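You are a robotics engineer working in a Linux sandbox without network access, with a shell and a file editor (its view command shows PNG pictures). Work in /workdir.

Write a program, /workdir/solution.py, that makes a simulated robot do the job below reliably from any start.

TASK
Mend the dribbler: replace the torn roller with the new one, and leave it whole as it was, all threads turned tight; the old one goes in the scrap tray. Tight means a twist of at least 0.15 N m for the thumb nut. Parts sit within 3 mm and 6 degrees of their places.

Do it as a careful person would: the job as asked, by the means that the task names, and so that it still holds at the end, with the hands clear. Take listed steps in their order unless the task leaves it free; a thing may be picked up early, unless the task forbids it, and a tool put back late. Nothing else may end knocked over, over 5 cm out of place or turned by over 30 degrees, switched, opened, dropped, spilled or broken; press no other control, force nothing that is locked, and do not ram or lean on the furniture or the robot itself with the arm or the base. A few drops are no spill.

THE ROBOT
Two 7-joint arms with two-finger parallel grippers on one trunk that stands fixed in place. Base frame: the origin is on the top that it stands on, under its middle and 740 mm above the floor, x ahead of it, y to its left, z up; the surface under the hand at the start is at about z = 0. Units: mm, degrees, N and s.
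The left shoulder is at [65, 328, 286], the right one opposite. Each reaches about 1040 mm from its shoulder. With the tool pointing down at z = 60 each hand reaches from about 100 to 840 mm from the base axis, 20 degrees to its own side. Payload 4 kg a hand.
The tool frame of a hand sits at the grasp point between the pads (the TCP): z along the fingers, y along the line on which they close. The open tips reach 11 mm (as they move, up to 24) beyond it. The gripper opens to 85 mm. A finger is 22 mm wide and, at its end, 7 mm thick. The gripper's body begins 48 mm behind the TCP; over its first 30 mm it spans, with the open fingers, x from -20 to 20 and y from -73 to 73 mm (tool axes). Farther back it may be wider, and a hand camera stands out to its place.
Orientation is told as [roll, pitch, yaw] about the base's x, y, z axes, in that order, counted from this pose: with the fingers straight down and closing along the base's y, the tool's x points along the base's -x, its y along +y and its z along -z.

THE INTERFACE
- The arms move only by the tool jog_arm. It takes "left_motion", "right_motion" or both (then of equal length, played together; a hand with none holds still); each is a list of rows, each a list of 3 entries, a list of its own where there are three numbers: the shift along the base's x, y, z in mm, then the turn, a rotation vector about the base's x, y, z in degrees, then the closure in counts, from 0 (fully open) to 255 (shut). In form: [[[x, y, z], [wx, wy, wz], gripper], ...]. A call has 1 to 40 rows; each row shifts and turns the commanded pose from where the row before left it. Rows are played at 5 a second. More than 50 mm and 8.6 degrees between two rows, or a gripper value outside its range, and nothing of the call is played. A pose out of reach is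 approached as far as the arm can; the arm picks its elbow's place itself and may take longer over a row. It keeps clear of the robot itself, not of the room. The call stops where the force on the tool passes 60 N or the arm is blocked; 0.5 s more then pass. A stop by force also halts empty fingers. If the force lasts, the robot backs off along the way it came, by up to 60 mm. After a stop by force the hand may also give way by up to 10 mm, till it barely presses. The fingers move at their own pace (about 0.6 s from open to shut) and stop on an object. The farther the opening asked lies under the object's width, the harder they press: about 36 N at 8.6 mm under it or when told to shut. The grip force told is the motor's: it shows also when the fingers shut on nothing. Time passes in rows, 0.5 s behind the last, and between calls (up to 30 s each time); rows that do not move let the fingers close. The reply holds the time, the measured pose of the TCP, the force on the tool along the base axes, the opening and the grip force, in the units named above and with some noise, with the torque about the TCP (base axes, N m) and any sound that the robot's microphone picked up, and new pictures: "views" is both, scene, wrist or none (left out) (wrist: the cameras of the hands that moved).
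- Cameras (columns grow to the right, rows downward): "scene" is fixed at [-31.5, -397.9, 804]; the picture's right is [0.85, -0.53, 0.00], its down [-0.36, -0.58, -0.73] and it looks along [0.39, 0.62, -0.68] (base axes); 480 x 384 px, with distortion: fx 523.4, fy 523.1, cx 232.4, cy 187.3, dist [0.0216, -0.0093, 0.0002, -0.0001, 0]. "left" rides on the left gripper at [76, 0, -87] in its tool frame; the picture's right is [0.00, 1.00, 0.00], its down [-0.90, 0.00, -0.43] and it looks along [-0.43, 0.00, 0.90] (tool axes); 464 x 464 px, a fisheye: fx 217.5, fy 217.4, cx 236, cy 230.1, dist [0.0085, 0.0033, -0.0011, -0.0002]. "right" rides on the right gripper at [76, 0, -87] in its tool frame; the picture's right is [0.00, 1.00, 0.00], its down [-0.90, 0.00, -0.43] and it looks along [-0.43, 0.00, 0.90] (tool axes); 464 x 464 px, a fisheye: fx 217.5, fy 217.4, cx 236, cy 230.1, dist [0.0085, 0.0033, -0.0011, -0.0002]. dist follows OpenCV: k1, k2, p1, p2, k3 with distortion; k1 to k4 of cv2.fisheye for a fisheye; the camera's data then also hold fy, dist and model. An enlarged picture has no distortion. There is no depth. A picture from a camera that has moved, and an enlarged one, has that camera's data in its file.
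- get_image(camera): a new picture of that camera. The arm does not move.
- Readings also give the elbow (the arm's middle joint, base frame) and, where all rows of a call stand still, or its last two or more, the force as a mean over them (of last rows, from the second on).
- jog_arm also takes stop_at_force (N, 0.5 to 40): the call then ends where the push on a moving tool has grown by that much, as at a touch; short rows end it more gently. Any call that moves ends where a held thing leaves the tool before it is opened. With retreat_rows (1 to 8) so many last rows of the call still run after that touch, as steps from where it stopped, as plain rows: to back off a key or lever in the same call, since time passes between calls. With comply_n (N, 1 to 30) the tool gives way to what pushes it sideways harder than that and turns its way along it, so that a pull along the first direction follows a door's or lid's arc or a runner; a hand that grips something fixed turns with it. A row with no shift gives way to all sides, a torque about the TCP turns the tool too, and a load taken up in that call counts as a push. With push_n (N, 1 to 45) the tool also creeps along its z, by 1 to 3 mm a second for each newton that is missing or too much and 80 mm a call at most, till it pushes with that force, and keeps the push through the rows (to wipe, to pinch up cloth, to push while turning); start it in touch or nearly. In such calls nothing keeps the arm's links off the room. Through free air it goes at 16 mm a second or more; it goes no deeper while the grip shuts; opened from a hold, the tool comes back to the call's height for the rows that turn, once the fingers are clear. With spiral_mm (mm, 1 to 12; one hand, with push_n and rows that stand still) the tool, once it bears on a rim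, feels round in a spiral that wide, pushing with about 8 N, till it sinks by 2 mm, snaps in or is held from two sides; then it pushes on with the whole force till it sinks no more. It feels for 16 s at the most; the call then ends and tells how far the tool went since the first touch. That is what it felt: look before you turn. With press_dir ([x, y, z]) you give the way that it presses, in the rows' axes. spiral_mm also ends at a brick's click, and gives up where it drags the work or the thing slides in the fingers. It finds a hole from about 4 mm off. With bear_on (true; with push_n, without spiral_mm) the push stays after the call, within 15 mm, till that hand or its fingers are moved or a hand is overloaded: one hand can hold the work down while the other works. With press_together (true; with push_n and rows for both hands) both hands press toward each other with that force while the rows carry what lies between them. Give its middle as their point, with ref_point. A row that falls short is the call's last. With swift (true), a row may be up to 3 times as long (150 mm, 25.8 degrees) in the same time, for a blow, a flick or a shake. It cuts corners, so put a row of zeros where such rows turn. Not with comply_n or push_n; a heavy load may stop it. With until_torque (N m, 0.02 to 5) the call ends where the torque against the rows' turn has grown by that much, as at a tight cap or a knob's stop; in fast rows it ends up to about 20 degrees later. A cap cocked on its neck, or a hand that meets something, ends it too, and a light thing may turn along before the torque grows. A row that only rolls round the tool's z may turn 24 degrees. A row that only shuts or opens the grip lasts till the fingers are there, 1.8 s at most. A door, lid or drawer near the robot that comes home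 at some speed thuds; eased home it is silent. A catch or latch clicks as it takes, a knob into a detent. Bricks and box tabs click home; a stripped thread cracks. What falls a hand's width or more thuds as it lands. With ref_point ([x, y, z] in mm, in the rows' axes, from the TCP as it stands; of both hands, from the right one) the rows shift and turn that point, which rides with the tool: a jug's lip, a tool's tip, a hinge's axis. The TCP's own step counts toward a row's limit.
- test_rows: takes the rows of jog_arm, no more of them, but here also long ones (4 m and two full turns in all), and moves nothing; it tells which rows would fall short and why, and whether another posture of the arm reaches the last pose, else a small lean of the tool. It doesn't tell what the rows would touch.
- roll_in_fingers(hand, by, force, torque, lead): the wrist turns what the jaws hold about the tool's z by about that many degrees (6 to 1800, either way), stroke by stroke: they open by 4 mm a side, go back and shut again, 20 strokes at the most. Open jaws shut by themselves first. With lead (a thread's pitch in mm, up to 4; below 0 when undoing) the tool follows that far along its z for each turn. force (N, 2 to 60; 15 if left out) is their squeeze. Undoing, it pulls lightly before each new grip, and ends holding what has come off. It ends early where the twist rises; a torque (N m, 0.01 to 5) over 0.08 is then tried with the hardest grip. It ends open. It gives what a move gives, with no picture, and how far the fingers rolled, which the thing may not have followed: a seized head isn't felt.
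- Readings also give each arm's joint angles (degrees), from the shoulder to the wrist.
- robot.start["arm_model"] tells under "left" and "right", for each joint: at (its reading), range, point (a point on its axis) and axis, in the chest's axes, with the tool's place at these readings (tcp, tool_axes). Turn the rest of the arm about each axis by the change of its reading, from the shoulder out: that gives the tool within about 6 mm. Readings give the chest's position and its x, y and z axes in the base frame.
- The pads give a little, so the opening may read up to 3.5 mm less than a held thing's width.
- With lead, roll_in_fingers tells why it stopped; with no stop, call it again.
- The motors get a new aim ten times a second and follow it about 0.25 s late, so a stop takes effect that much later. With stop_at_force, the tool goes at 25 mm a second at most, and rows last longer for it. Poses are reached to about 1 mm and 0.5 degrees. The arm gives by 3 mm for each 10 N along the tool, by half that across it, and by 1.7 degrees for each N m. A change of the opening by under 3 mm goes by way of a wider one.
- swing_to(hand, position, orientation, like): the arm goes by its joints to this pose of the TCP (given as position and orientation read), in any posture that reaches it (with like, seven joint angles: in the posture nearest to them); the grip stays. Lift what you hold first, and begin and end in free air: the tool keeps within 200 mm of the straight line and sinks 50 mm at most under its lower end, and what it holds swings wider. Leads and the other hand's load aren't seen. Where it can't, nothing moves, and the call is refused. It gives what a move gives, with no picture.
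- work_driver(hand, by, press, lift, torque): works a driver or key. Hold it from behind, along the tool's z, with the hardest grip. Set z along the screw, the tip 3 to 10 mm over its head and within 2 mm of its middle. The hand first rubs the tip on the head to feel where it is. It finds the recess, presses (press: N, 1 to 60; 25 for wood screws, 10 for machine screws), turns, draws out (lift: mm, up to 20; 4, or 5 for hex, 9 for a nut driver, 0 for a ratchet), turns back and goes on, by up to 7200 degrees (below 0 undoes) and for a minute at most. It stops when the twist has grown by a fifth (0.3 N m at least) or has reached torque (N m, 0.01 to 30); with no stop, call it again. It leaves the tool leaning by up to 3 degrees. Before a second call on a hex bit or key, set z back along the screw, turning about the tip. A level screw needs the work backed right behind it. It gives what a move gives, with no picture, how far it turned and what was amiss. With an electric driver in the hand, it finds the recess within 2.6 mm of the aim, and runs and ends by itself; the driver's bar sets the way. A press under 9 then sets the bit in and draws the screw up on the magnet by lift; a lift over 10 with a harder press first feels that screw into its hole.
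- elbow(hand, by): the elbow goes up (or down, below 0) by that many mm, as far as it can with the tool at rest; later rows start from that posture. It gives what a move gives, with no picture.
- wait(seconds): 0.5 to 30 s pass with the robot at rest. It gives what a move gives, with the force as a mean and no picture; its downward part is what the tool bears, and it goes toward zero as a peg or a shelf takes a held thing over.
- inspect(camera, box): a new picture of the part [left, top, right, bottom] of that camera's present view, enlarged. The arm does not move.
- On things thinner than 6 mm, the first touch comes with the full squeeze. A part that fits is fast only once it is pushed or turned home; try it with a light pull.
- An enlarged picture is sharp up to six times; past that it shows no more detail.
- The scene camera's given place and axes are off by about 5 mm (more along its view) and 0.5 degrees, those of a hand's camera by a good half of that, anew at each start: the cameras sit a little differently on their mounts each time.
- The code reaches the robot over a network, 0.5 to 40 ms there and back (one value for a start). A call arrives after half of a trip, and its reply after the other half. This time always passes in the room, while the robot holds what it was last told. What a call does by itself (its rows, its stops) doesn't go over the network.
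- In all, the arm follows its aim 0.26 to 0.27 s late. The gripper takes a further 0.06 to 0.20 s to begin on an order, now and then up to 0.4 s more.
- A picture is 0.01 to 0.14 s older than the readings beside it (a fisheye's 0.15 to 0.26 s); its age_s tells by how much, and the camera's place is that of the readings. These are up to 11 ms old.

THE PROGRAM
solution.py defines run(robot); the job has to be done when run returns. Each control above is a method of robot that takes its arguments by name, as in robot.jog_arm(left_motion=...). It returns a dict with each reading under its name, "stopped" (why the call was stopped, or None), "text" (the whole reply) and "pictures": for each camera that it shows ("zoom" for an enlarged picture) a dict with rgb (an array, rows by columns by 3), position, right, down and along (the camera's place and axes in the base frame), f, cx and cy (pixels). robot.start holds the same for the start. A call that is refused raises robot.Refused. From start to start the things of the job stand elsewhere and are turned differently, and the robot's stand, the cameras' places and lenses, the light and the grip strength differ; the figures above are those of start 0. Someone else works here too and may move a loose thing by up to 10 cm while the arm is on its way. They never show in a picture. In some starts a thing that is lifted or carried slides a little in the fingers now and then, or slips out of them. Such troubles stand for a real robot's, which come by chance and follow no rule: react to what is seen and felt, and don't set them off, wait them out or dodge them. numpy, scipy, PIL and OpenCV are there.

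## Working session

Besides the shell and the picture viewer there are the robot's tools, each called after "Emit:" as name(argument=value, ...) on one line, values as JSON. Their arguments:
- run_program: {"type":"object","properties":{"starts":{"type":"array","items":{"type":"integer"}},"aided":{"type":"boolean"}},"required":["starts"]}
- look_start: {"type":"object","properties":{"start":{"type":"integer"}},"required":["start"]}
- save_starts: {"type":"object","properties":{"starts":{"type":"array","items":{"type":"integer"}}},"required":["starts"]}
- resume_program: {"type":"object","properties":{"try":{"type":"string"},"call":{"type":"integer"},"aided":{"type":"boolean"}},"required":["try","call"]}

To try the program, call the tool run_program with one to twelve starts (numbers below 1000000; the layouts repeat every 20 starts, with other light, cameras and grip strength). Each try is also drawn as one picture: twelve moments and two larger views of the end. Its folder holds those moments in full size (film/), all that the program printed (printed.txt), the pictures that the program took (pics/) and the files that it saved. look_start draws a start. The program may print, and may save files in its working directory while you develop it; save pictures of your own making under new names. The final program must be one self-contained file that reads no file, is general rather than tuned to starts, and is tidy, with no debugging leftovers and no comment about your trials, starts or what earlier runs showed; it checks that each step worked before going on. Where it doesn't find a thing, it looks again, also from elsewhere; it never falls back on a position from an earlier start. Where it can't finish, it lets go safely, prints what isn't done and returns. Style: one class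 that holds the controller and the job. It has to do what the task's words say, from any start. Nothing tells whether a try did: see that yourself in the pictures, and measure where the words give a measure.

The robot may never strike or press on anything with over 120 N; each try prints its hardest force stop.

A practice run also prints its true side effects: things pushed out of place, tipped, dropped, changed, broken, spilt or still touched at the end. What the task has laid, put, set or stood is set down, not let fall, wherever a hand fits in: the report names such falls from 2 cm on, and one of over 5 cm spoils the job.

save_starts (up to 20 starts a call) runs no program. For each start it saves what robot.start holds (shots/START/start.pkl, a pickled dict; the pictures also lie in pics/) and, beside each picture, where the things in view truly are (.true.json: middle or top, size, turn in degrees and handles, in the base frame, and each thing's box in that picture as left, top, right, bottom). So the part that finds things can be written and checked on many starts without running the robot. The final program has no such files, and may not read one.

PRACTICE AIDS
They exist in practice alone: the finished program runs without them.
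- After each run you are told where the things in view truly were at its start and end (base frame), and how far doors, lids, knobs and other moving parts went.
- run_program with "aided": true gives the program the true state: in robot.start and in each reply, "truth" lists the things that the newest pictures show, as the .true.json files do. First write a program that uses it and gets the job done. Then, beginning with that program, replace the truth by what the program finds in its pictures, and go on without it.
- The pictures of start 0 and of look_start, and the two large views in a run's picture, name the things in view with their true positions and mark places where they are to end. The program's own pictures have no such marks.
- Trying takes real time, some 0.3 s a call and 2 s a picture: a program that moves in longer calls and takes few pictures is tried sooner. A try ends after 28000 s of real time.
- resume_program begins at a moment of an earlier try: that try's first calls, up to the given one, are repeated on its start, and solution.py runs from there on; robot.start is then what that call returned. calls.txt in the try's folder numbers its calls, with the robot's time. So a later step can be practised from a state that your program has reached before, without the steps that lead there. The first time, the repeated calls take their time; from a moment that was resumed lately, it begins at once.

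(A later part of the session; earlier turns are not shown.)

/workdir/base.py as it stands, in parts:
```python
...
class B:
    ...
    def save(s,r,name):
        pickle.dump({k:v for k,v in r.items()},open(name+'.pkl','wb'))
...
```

View /workdir/pics/m.png

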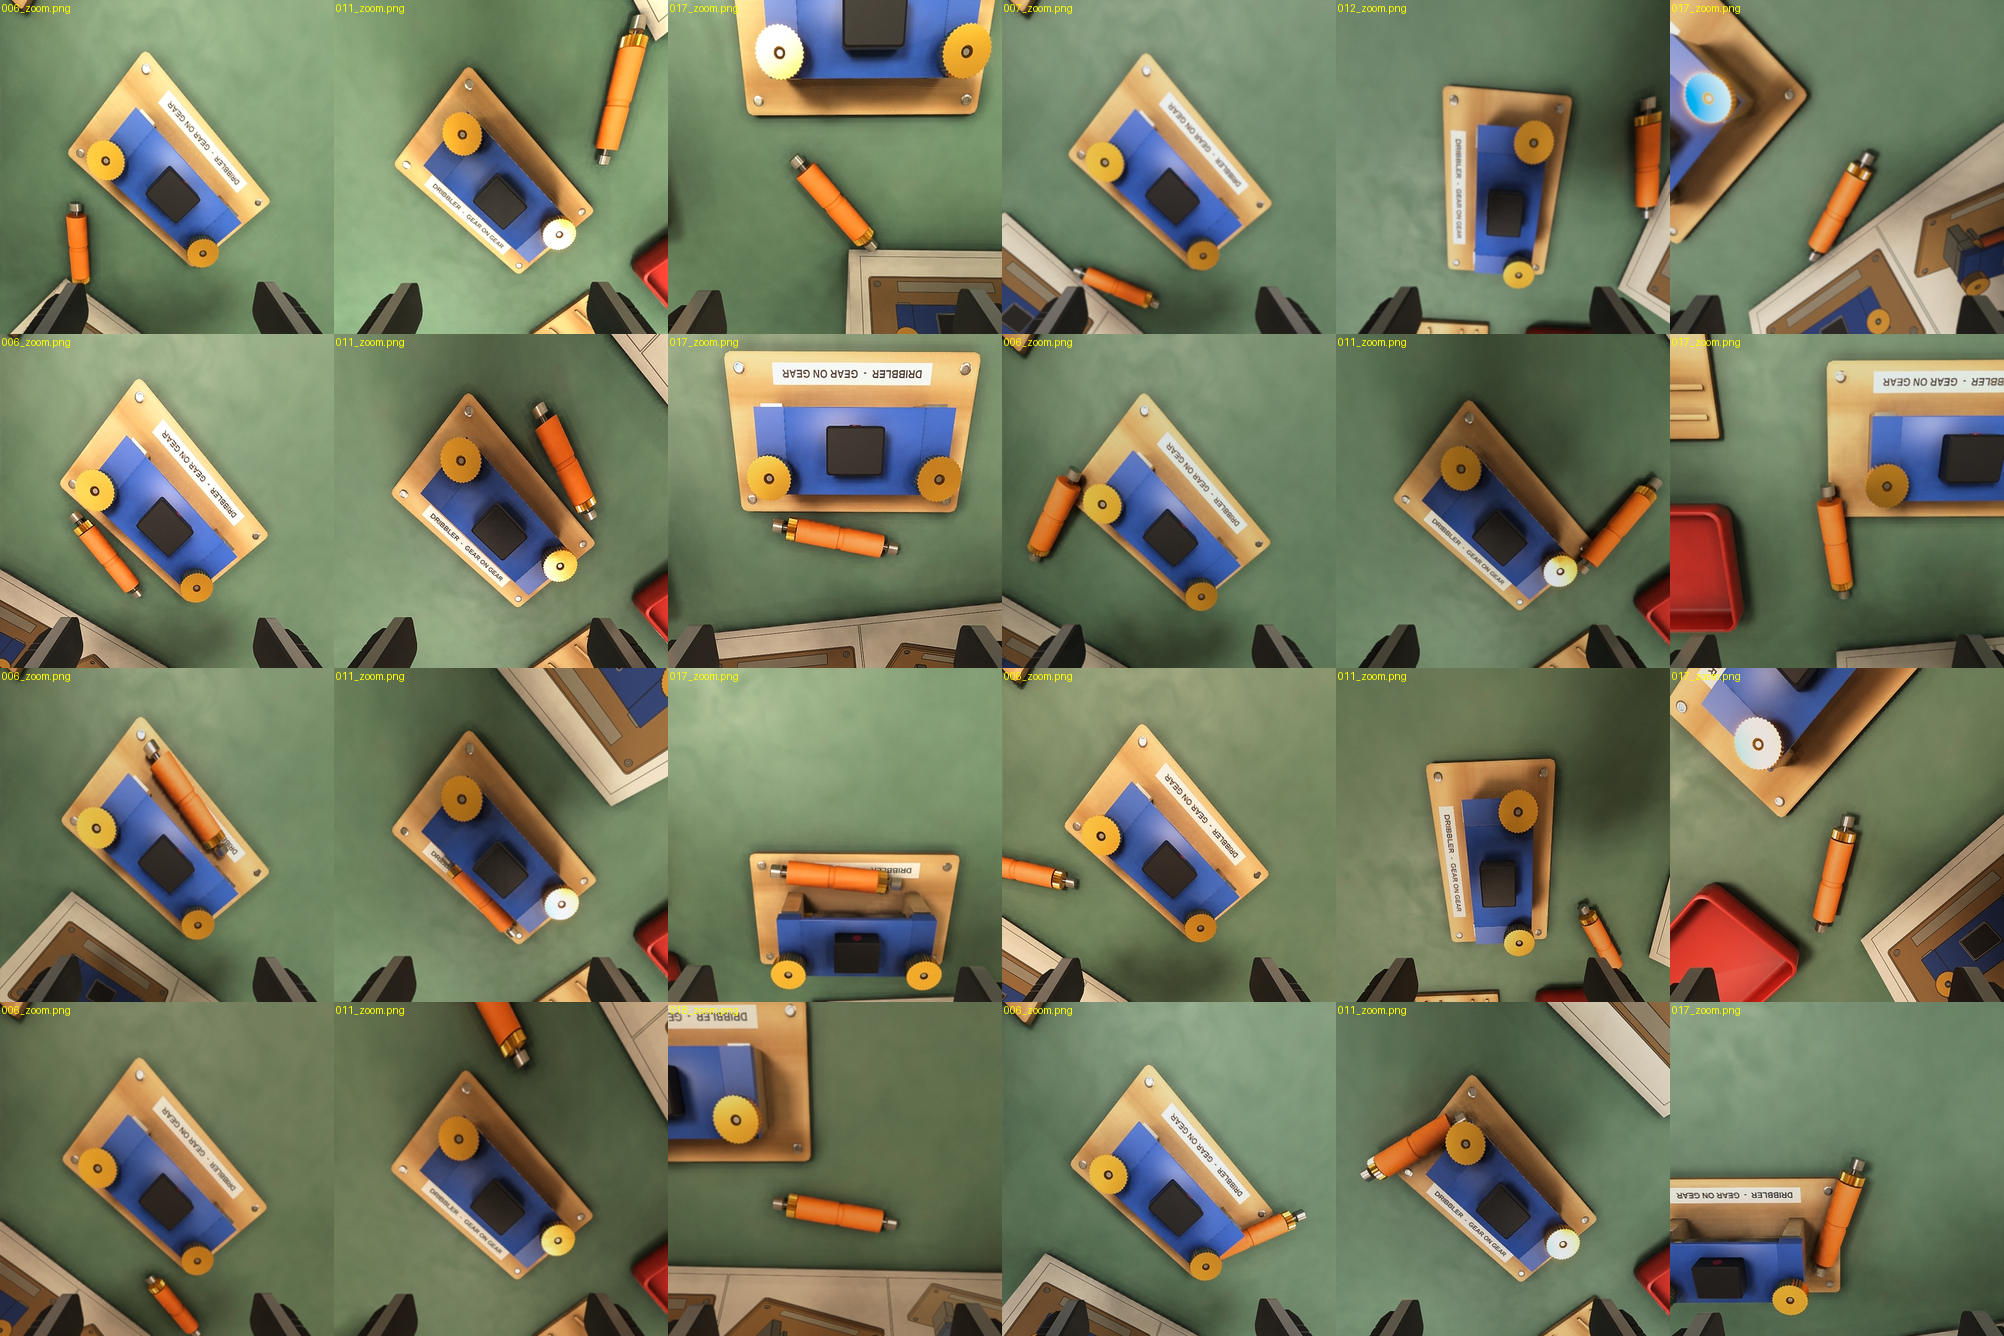

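View /workdir/pics/m2.png

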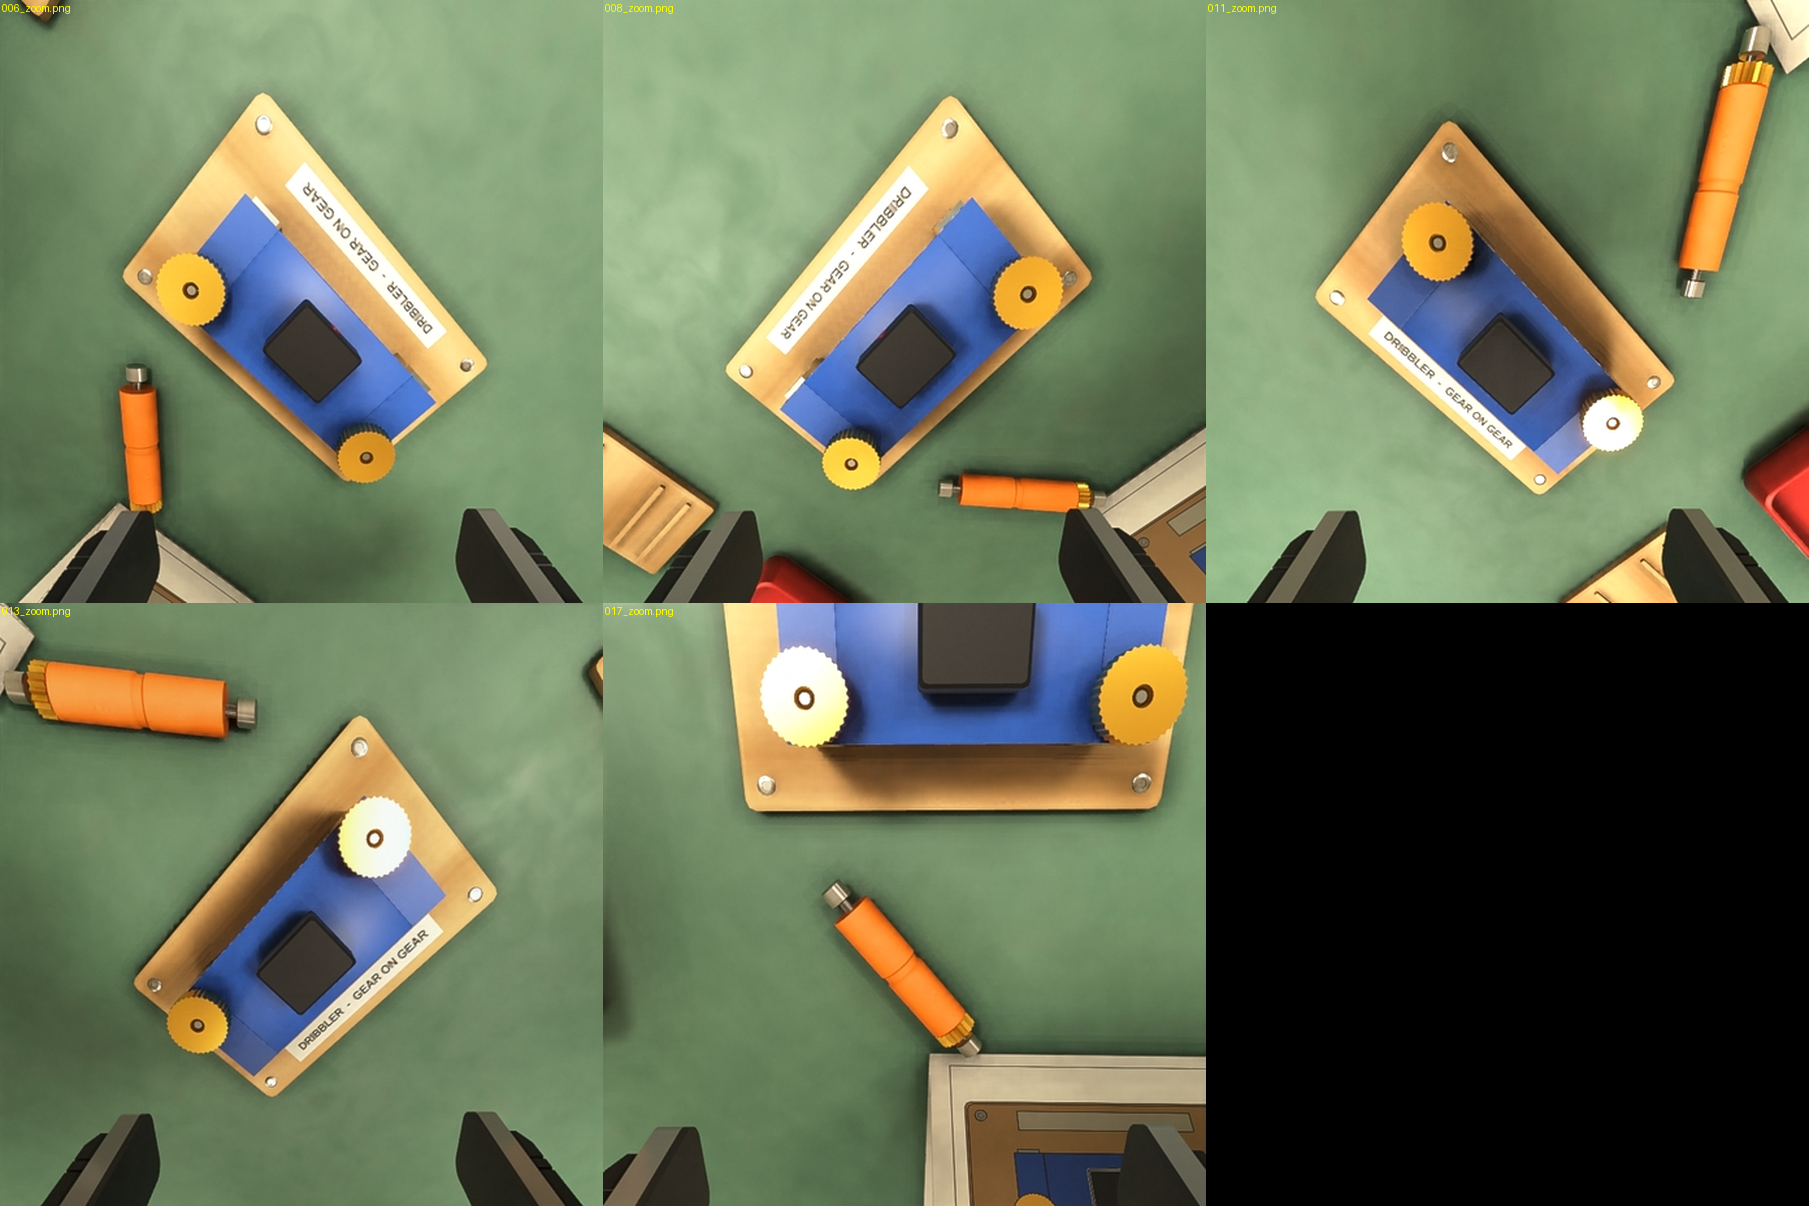

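```bash
cd /workdir; cat > t2.py <<'E'
import pickle,numpy as np
from PIL import Image
ims=[]
for s in (0,2,3,6,10,12,17,19):
    st,L=pickle.load(open(f'runs/008_start{s}/data.pkl','rb'))
    n,r,last=L[0]
    print(s,[l[0] for l in L],list(r['pictures']),last['right_position'],last['right_orientation'])
    ims.append(r['pictures']['right']['rgb'])
print({k:v for k,v in r['pictures']['right'].items() if k!='rgb'})
print({k:v for k,v in L[1][1]['pictures']['zoom'].items() if k!='rgb'})
print(r['truth'])
Image.fromarray(np.vstack([np.hstack(ims[:4]),np.hstack(ims[4:])])).save('pics/m.png')
ims=[]
for f in ['006_start0/nonuts','006_start0/bridgeup','006_start0/open0','006_start0/open1','007_start0/empty1','007_start0/empty2','007_start0/empty3','007_start0/newup','007_start0/newover','009_start0/seated','009_start0/bridgeover','009_start0/nutup']:
    d=pickle.load(open(f'runs/{f}.pkl','rb'))
    if isinstance(d,tuple): d=d[0]
    print(f,list(d['pictures']))
    ims.append(list(d['pictures'].values())[0]['rgb'])
Image.fromarray(np.vstack([np.hstack(ims[:4]),np.hstack(ims[4:8]),np.hstack(ims[8:])])).save('pics/m2.png')
E
python3 t2.py
```

```text
0 ['over', 'cal0', 'cal1', 'cal2', 'cal3', 'roller'] ['right'] [349.3, 29.3, 329.6] [0.0, 0.0, 0.0]
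2 ['over', 'cal0', 'cal1', 'cal2', 'cal3', 'roller'] ['right'] [315.0, -169.2, 330.2] [0.0, -0.1, 0.1]
3 ['over', 'cal0', 'cal1', 'cal2', 'cal3', 'roller'] ['right'] [352.4, 28.4, 328.4] [0.0, 0.0, 0.0]
6 ['over', 'cal0', 'cal1', 'cal2', 'cal3', 'roller'] ['right'] [348.2, 30.4, 330.8] [0.0, 0.0, 0.0]
10 ['over', 'cal0', 'cal1', 'cal2', 'cal3', 'roller'] ['right'] [351.0, 28.4, 330.3] [0.0, 0.0, 0.0]
12 ['over', 'cal0', 'cal1', 'cal2', 'cal3', 'roller'] ['right'] [350.1, -203.9, 330.3] [-0.1, 0.0, 0.0]
17 ['over', 'cal0', 'cal1', 'cal2', 'cal3', 'roller'] ['right'] [298.3, -20.8, 330.1] [0.0, 0.0, 0.0]
19 ['over', 'cal0', 'cal1', 'cal2', 'cal3', 'roller'] ['right'] [349.6, 30.3, 329.9] [0.0, 0.0, 0.0]
{'position': array([273.2,  30.8, 415.5]), 'right': array([-7.e-04,  1.e+00,  3.e-04]), 'down': array([9.029e-01, 4.000e-04, 4.298e-01]), 'along': array([ 4.298e-01,  6.000e-04, -9.029e-01]), 'f': 217.5, 'cx': 236.0, 'cy': 230.1, 'fy': 217.4, 'dist': array([ 0.0085,  0.0033, -0.0011, -0.0002]), 'model': 'fisheye', 'age_s': 0.168}
{'position': array([332.4,  70. , 226. ]), 'right': array([-7.101e-01,  7.041e-01,  3.000e-04]), 'down': array([0.6358, 0.6412, 0.4297]), 'along': array([ 0.3023,  0.3053, -0.903 ]), 'f': 334.6, 'cx': 231.8, 'cy': 349.0, 'age_s': 0.181}
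[{'name': 'new roller', 'centre': [335.0, 178.0, 18.0], 'size': [97.0, 18.0, 18.0], 'yaw': 162.0, 'tilt': 9, 'foot_top_z': [8.0, 28.0]}, {'name': 'bearing bridge', 'centre': [360.0, 100.0, 58.0], 'size': [108.0, 46.0, 25.0], 'yaw': -90.0, 'tilt': 0, 'foot_top_z': [46.0, 71.0]}, {'name': 'thumb nut', 'centre': [372.0, 146.0, 62.0], 'size': [24.0, 24.0, 14.0], 'yaw': -90.0, 'tilt': 0, 'foot_top_z': [55.0, 69.0]}, {'name': 'thumb nut', 'centre': [372.0, 54.0, 62.0], 'size': [24.0, 24.0, 14.0], 'yaw': -90.0, 'tilt': 0, 'foot_top_z': [55.0, 69.0]}, {'name': 'torn roller', 'centre': [349.0, 100.0, 40.0], 'size': [97.0, 18.0, 18.0], 'yaw': -90.0, 'tilt': 0, 'foot_top_z': [31.0, 49.0]}, {'name': 'scrap', 'top': [445.0, -135.0, 4.0], 'size': [154.0, 94.0], 'yaw': -90.0}, {'name': 'roller rest', 'centre': [300.0, -90.0, 6.0], 'size': [70.0, 100.0, 11.0], 'yaw': -90.0, 'tilt': 0, 'foot_top_z': [0.0, 11.0]}, {'name': 'scrap tray', 'centre': [445.0, -135.0, 15.0], 'size': [160.0, 100.0, 30.0], 'yaw': -90.0, 'tilt': 0, 'foot_top_z': [0.0, 30.0]}, {'name': 'leaflet', 'centre': [549.0, 276.0, 133.0], 'size': [420.0, 193.0, 265.0], 'yaw': -80.0, 'tilt': 0, 'foot_top_z': [0.0, 265.0]}]
006_start0/nonuts ['zoom']
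006_start0/bridgeup ['zoom']
006_start0/open0 ['zoom']
006_start0/open1 ['zoom']
007_start0/empty1 ['zoom']
007_start0/empty2 ['zoom']
007_start0/empty3 ['zoom']
007_start0/newup ['zoom']
007_start0/newover ['zoom']
009_start0/seated ['zoom']
009_start0/bridgeover ['zoom']
009_start0/nutup ['zoom']
```

View /workdir/pics/m.png

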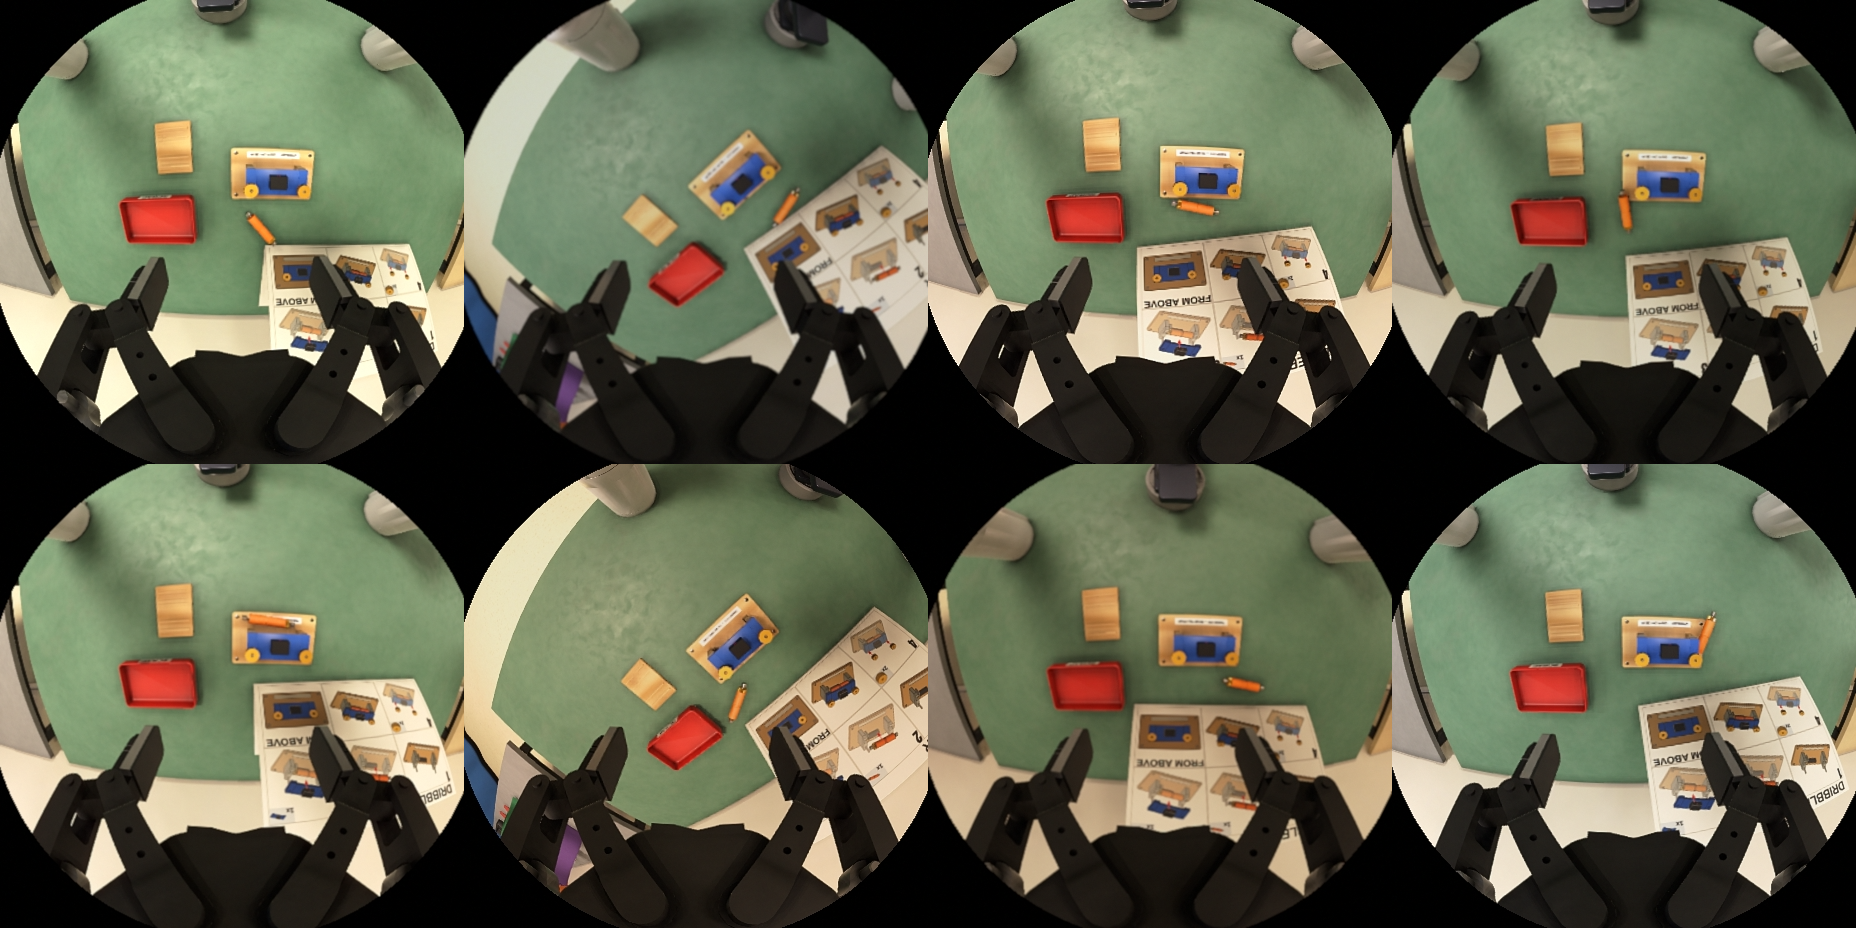

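View /workdir/pics/m2.png

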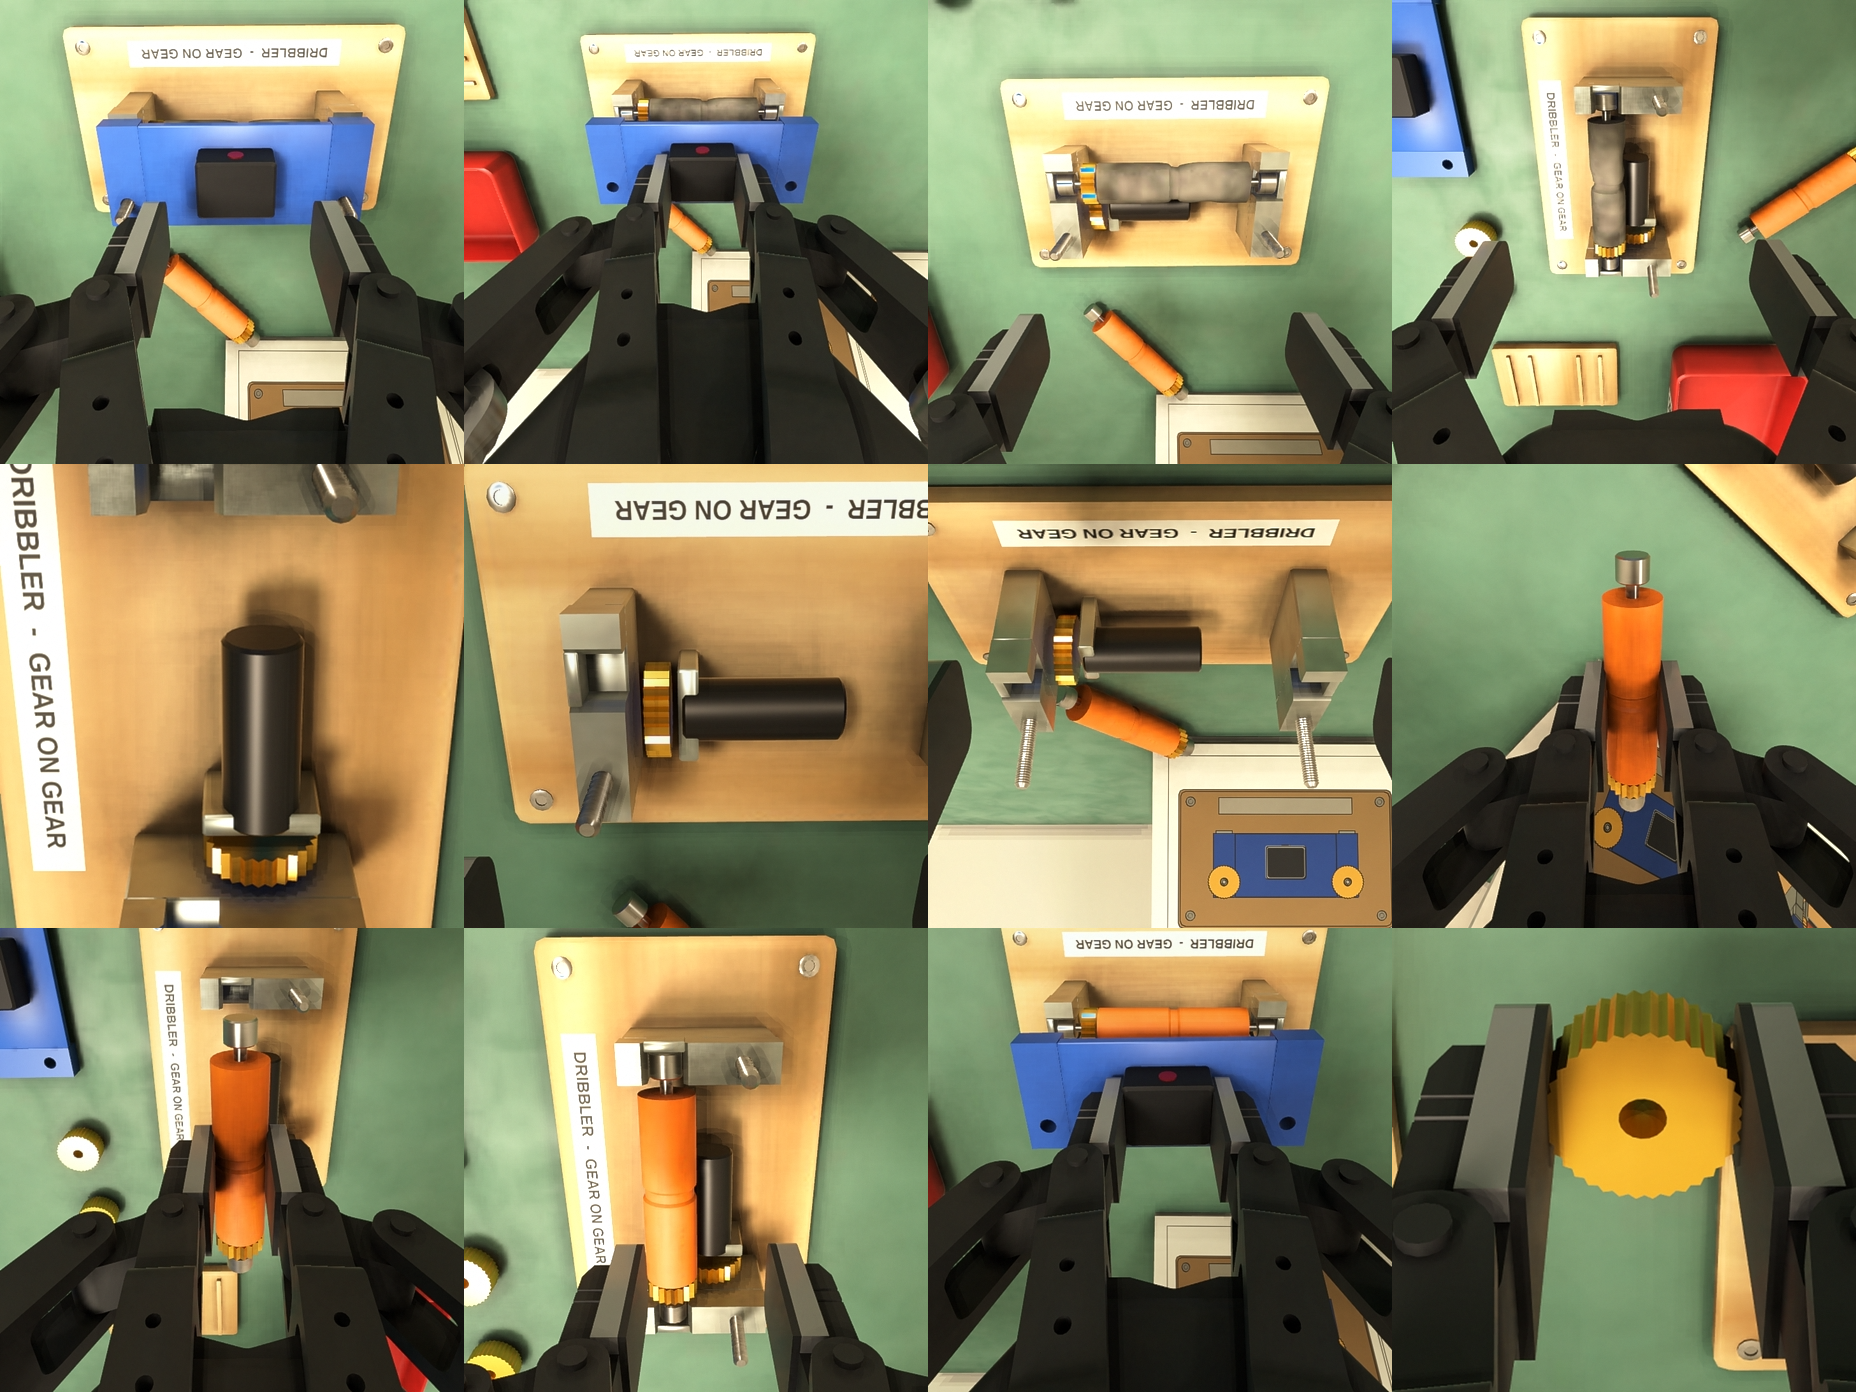

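```bash
cd /workdir; cat > v1.py <<'E'
import numpy as np, cv2, pickle
from types import SimpleNamespace
from scipy.spatial.transform import Rotation
from scipy.optimize import least_squares
np.set_printoptions(precision=2,suppress=True,linewidth=170)
def turn(v): return Rotation.from_rotvec(v,degrees=True).as_matrix()
def camera(picture, mount=np.zeros(7)):
    axes = Rotation.from_matrix(np.column_stack([picture[k] for k in ('right','down','along')])).as_matrix()
    return SimpleNamespace(rgb=picture['rgb'], axes=axes@turn(mount[3:6]), place=picture['position']+axes@mount[:3],
        f=np.array([picture['f'],picture.get('fy',picture['f'])])*(1+mount[6]/100), centre=np.array([picture['cx'],picture['cy']]),
        dist=picture['dist'] if picture.get('model')=='fisheye' else None)
def project(cam, points):
    q=(np.asarray(points,float)-cam.place)@cam.axes
    if cam.dist is None: return q[...,:2]/np.maximum(q[...,2:],1)*cam.f+cam.centre
    r=np.hypot(q[...,0],q[...,1])+1e-9; a=np.arctan2(r,q[...,2])
    return q[...,:2]*(a*np.polyval([*cam.dist[::-1],1],a*a)/r)[...,None]*cam.f+cam.centre
def sample(img,px):
    px=px.astype(np.float32)
    return cv2.remap(img,px[...,0],px[...,1],cv2.INTER_LINEAR)
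def box(u0,u1,v0,v1,z0,z1): return np.array([[u,v,z] for u in (u0,u1) for v in (v0,v1) for z in (z0,z1)],float)
def ring(r,z,n=24,u=0,v=0):
    a=np.arange(n)*2*np.pi/n
    return np.c_[u+r*np.cos(a),v+r*np.sin(a),np.full(n,z)]
def outline(cam,P,gap=4):
    px=project(cam,P); h=cv2.convexHull(px.astype(np.float32),returnPoints=False).ravel()
    a,b=h,np.roll(h,-1)
    d=px[b]-px[a]; L=np.linalg.norm(d,axis=1); ends=np.cumsum(L)
    s=np.arange(gap/2,ends[-1],gap); k=np.searchsorted(ends,s)
    w=1-(ends[k]-s)/L[k]
    n=np.c_[d[k,1],-d[k,0]]/L[k,None]
    n*=np.sign(np.sum(n*(px[a[k]]-px[h].mean(0)),1))[:,None]
    W=np.zeros((len(s),len(P))); W[np.arange(len(s)),a[k]]=1-w; W[np.arange(len(s)),b[k]]=w
    return W,n
def edges(cam,feat,pts,nor,reach):
    t=np.arange(-reach-3,reach+3.01,.5)
    xy=pts[:,None]+nor[:,None]*t[None,:,None]
    col=sample(cam.rgb.astype(np.float32),xy)
    f=feat(col)
    step=f[:,:-10]-f[:,10:]
    g=f[:,4:-6]-f[:,6:-4]
    k=np.argmax((g+0.5*step)[:,1:-1]-0.1*np.abs(t[6:-6])/reach,1)+6
    i=np.arange(len(pts))
    win=f[i[:,None],k[:,None]+np.arange(-6,7)]
    a=win[:,:2].mean(1); b=win[:,-2:].mean(1)
    al=(win-b[:,None])/np.maximum(a-b,1e-3)[:,None]
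    pos=t[k]-2.25+.5*np.clip(al[:,2:-2],0,1).sum(1)
    ok=(a-b>.5)&(xy.min((1,2))>0)&(xy.max((1,2))<463)
    return pts+nor*pos[:,None],ok
def logs(c): 
    l=np.log(np.asarray(c,np.float32)+8); return l[...,0]-l[...,1],l[...,2]-l[...,1]
def ramp(x,a,b): return np.clip((x-a)/(b-a),0,1)
def notgreen(c):
    r,b=logs(c); return ramp(np.maximum(r,b),-.15,.05)
def blue(c):
    r,b=logs(c); return ramp(b-r,.1,.7)
def ori(rpy): return Rotation.from_euler('xyz',rpy,degrees=True).as_matrix()@np.diag([-1.,1,-1])
E
cat > t3.py <<'E'
from v1 import *
from PIL import Image
# orthophotos at the plate's top for reading dimensions + colour statistics
for s in (0,2,3,6,10,12,17,19):
    st,L=pickle.load(open(f'runs/008_start{s}/data.pkl','rb'))
    A=[];B=[];dR=[]
    for n,r,last in L:
        p=list(r['pictures'].values())[0]; c=camera(p); R=ori(last['right_orientation'])
        A.append(np.c_[R,np.eye(3)]); B.append(c.place-np.array(last['right_position']))
    A=np.vstack(A);B=np.concatenate(B)
    x=np.linalg.lstsq(A[:,:5],B,rcond=None)[0]
    p=L[1][1]['pictures']['zoom']; rgb=p['rgb'].reshape(-1,3); r,b=logs(rgb); m=np.maximum(r,b)<-.08
    print(s,x,np.abs(A[:,:5]@x-B).max().round(2),'table',np.median(rgb[m],0),np.percentile(r[m],[2,50,98]),np.percentile(b[m],[2,50,98]))
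for s in range(20):
    st=pickle.load(open(f'shots/{s}/start.pkl','rb'))
    o=[]
    for h in ('left','right'):
        p=st['pictures'][h]; rgb=p['rgb'][60:250,100:360].reshape(-1,3); r,b=logs(rgb); m=np.maximum(r,b)<-.05
        c=camera(p); R=ori(st[h+'_orientation'])
        o+=[np.median(rgb[m],0),np.percentile(r[m],[5,50,95]),np.percentile(b[m],[5,50,95]),(c.place-st[h+'_position'])@R]
    print(s,*o)
E
python3 t3.py
```

```text
0 [ 76.29   0.   -86.04  -0.37  -0.44] 0.24 table [124. 152. 112.] [-0.23 -0.19 -0.14] [-0.35 -0.29 -0.24]
2 [ 76.38  -0.15 -86.06   0.25  -0.36] 0.27 table [114. 139. 110.] [-0.23 -0.18 -0.13] [-0.29 -0.22 -0.18]
3 [ 76.65  -0.08 -85.41  -0.66  -0.47] 0.23 table [132. 154. 117.] [-0.18 -0.14 -0.09] [-0.33 -0.26 -0.22]
6 [ 76.2    0.09 -85.59   0.68  -0.04] 0.25 table [103. 127.  95.] [-0.23 -0.18 -0.12] [-0.34 -0.26 -0.22]
10 [ 76.35  -0.14 -85.56   0.06  -0.67] 0.32 table [113. 135.  99.] [-0.2  -0.16 -0.1 ] [-0.34 -0.29 -0.24]
12 [ 76.35   0.07 -85.58  -0.51  -0.72] 0.32 table [117. 133.  95.] [-0.15 -0.12 -0.08] [-0.38 -0.32 -0.28]
17 [ 76.25  -0.   -86.01  -0.52   0.12] 0.21 table [ 99. 114.  79.] [-0.17 -0.12 -0.08] [-0.37 -0.32 -0.27]
19 [ 76.38  -0.06 -85.81  -0.1    0.62] 0.26 table [114. 138. 109.] [-0.23 -0.18 -0.14] [-0.29 -0.23 -0.19]
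0 [127. 151. 111.] [-0.2  -0.16 -0.12] [-0.34 -0.29 -0.25] [ 75.9  -0.6 -87.2] [125. 153. 114.] [-0.22 -0.19 -0.15] [-0.33 -0.28 -0.26] [ 76.7  -0.6 -85.9]
1 [118. 136. 103.] [-0.17 -0.13 -0.08] [-0.29 -0.26 -0.21] [ 75.7  -1.  -87.5] [100. 119.  88.] [-0.2  -0.16 -0.13] [-0.32 -0.28 -0.25] [ 76.5  -0.9 -85.7]
2 [ 99. 116.  90.] [-0.19 -0.15 -0.1 ] [-0.27 -0.24 -0.22] [ 75.7   0.  -87. ] [119. 145. 116.] [-0.21 -0.18 -0.14] [-0.25 -0.21 -0.19] [ 76.15  -0.77 -85.93]
3 [132. 153. 114.] [-0.18 -0.14 -0.09] [-0.32 -0.28 -0.23] [ 76.1  -1.  -87.1] [120. 139. 105.] [-0.17 -0.14 -0.1 ] [-0.3  -0.26 -0.23] [ 77.2  -0.4 -85.4]
4 [116. 130.  90.] [-0.13 -0.1  -0.05] [-0.37 -0.34 -0.3 ] [ 76.2   1.2 -87.3] [123. 140. 105.] [-0.15 -0.11 -0.06] [-0.3  -0.27 -0.22] [ 75.75   0.02 -85.27]
5 [110. 134. 100.] [-0.22 -0.17 -0.11] [-0.32 -0.28 -0.23] [ 77.2  -0.2 -87.2] [112. 131.  94.] [-0.18 -0.15 -0.1 ] [-0.35 -0.31 -0.27] [ 76.7   0.4 -85.7]
6 [131. 156. 117.] [-0.2  -0.16 -0.1 ] [-0.31 -0.27 -0.22] [ 76.    1.3 -87.2] [114. 137. 103.] [-0.21 -0.18 -0.13] [-0.31 -0.27 -0.24] [ 75.7   0.  -85.5]
7 [101. 123.  90.] [-0.22 -0.18 -0.12] [-0.33 -0.3  -0.24] [ 75.1  -0.4 -86.9] [115. 139. 102.] [-0.21 -0.17 -0.13] [-0.32 -0.29 -0.25] [ 76.5  -0.8 -85.9]
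8 [124. 145. 107.] [-0.18 -0.15 -0.1 ] [-0.34 -0.29 -0.24] [ 77.5   0.4 -87.1] [131. 153. 113.] [-0.18 -0.15 -0.1 ] [-0.34 -0.29 -0.26] [ 76.5   0.7 -85.6]
9 [128. 146. 106.] [-0.16 -0.12 -0.08] [-0.33 -0.29 -0.25] [ 76.65   1.1  -87.23] [117. 135. 101.] [-0.16 -0.13 -0.09] [-0.3  -0.26 -0.24] [ 75.8   0.2 -85.9]
10 [122. 143. 101.] [-0.18 -0.15 -0.09] [-0.37 -0.33 -0.28] [ 75.3  -0.3 -87.1] [118. 140. 104.] [-0.18 -0.15 -0.11] [-0.33 -0.28 -0.25] [ 76.3  -0.8 -85.5]
11 [108. 129.  97.] [-0.2  -0.17 -0.1 ] [-0.29 -0.26 -0.2 ] [ 75.55  -0.4  -87.23] [106. 124.  92.] [-0.17 -0.14 -0.09] [-0.3  -0.27 -0.24] [ 76.25  -0.25 -86.33]
12 [105. 122.  89.] [-0.18 -0.13 -0.08] [-0.32 -0.29 -0.25] [ 75.7   -0.87 -87.1 ] [131. 146. 107.] [-0.14 -0.1  -0.06] [-0.35 -0.29 -0.27] [ 76.75  -0.47 -85.43]
13 [140. 163. 122.] [-0.17 -0.14 -0.08] [-0.31 -0.27 -0.22] [ 77.   -0.5 -87.5] [116. 136. 102.] [-0.18 -0.15 -0.1 ] [-0.3  -0.26 -0.23] [ 76.9   0.2 -85.8]
14 [ 98. 119.  90.] [-0.22 -0.17 -0.12] [-0.31 -0.26 -0.21] [ 76.95  -0.9  -87.13] [117. 134.  99.] [-0.16 -0.12 -0.08] [-0.31 -0.28 -0.25] [ 76.9   0.2 -85.5]
15 [125. 153. 110.] [-0.23 -0.18 -0.12] [-0.35 -0.31 -0.26] [ 76.   -0.9 -87. ] [122. 145. 105.] [-0.2  -0.16 -0.11] [-0.34 -0.3  -0.27] [ 77.   -0.5 -85.9]
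16 [130. 150. 109.] [-0.17 -0.13 -0.09] [-0.34 -0.3  -0.25] [ 77.45   0.2  -87.24] [117. 136. 102.] [-0.17 -0.14 -0.1 ] [-0.3  -0.27 -0.24] [ 76.5   0.8 -85.6]
17 [113. 132.  99.] [-0.18 -0.15 -0.1 ] [-0.3  -0.27 -0.21] [ 77.   -0.7 -87.1] [ 92. 107.  74.] [-0.16 -0.12 -0.09] [-0.35 -0.32 -0.29] [ 76.7   0.  -85.9]
18 [123. 151. 111.] [-0.24 -0.2  -0.14] [-0.34 -0.3  -0.24] [ 76.25   1.   -87.13] [119. 144. 105.] [-0.21 -0.17 -0.13] [-0.34 -0.29 -0.26] [ 75.5  -0.2 -85.5]
19 [128. 151. 116.] [-0.19 -0.15 -0.1 ] [-0.28 -0.24 -0.21] [ 77.15  -0.1  -87.03] [118. 143. 113.] [-0.22 -0.19 -0.14] [-0.27 -0.22 -0.2 ] [ 76.6   0.7 -85.6]
```

```bash
cd /workdir; cat >> v1.py <<'E'
def table_tint(rgb):
    r,b=logs(rgb[60:250,100:360].reshape(-1,3)); m=(r<-.04)&(b<-.12)&(rgb[60:250,100:360,1].ravel()>50)
    return np.array([np.median(r[m]),np.median(b[m])])
def chroma(c,tint):
    r,b=logs(c); return r-tint[0],b-tint[1]
E
cat > t4.py <<'E'
from v1 import *
import matplotlib; matplotlib.use('Agg'); import matplotlib.pyplot as plt
E
python3 t4.py; cat > t4.py <<'E'
from v1 import *
from PIL import Image
H=np.zeros((900,900,3),np.uint8)+255
for s in (0,2,3,6,10,12,17,19):
    st,L=pickle.load(open(f'runs/008_start{s}/data.pkl','rb'))
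    tint=table_tint(st['pictures']['right']['rgb'])
    for n,r,last in L:
        p=list(r['pictures'].values())[0]; rgb=p['rgb']
        g=cv2.GaussianBlur(rgb,(0,0),1).astype(float); flat=np.abs(cv2.morphologyEx(g,cv2.MORPH_GRADIENT,np.ones((3,3)))).max(2)<10
        c=rgb[flat]; a,b=chroma(c,tint)
        x=np.clip((a+1.2)*280,0,899).astype(int); y=np.clip((1.5-b)*280,0,899).astype(int)
        H[y,x]=c
for k in np.arange(-1,2.1,.5):
    cv2.line(H,(int((k+1.2)*280),0),(int((k+1.2)*280),899),(150,150,150)); cv2.putText(H,str(k),(int((k+1.2)*280),890),0,.5,(0,0,0))
for k in np.arange(-1.5,1.6,.5):
    cv2.line(H,(0,int((1.5-k)*280)),(899,int((1.5-k)*280)),(150,150,150)); cv2.putText(H,str(k),(0,int((1.5-k)*280)),0,.5,(0,0,0))
Image.fromarray(H).save('pics/m.png')
E
python3 t4.py
```

```text
Traceback (most recent call last):
  File "/workdir/t4.py", line 2, in <module>
    import matplotlib; matplotlib.use('Agg'); import matplotlib.pyplot as plt
    ^^^^^^^^^^^^^^^^^
ModuleNotFoundError: No module named 'matplotlib'
```

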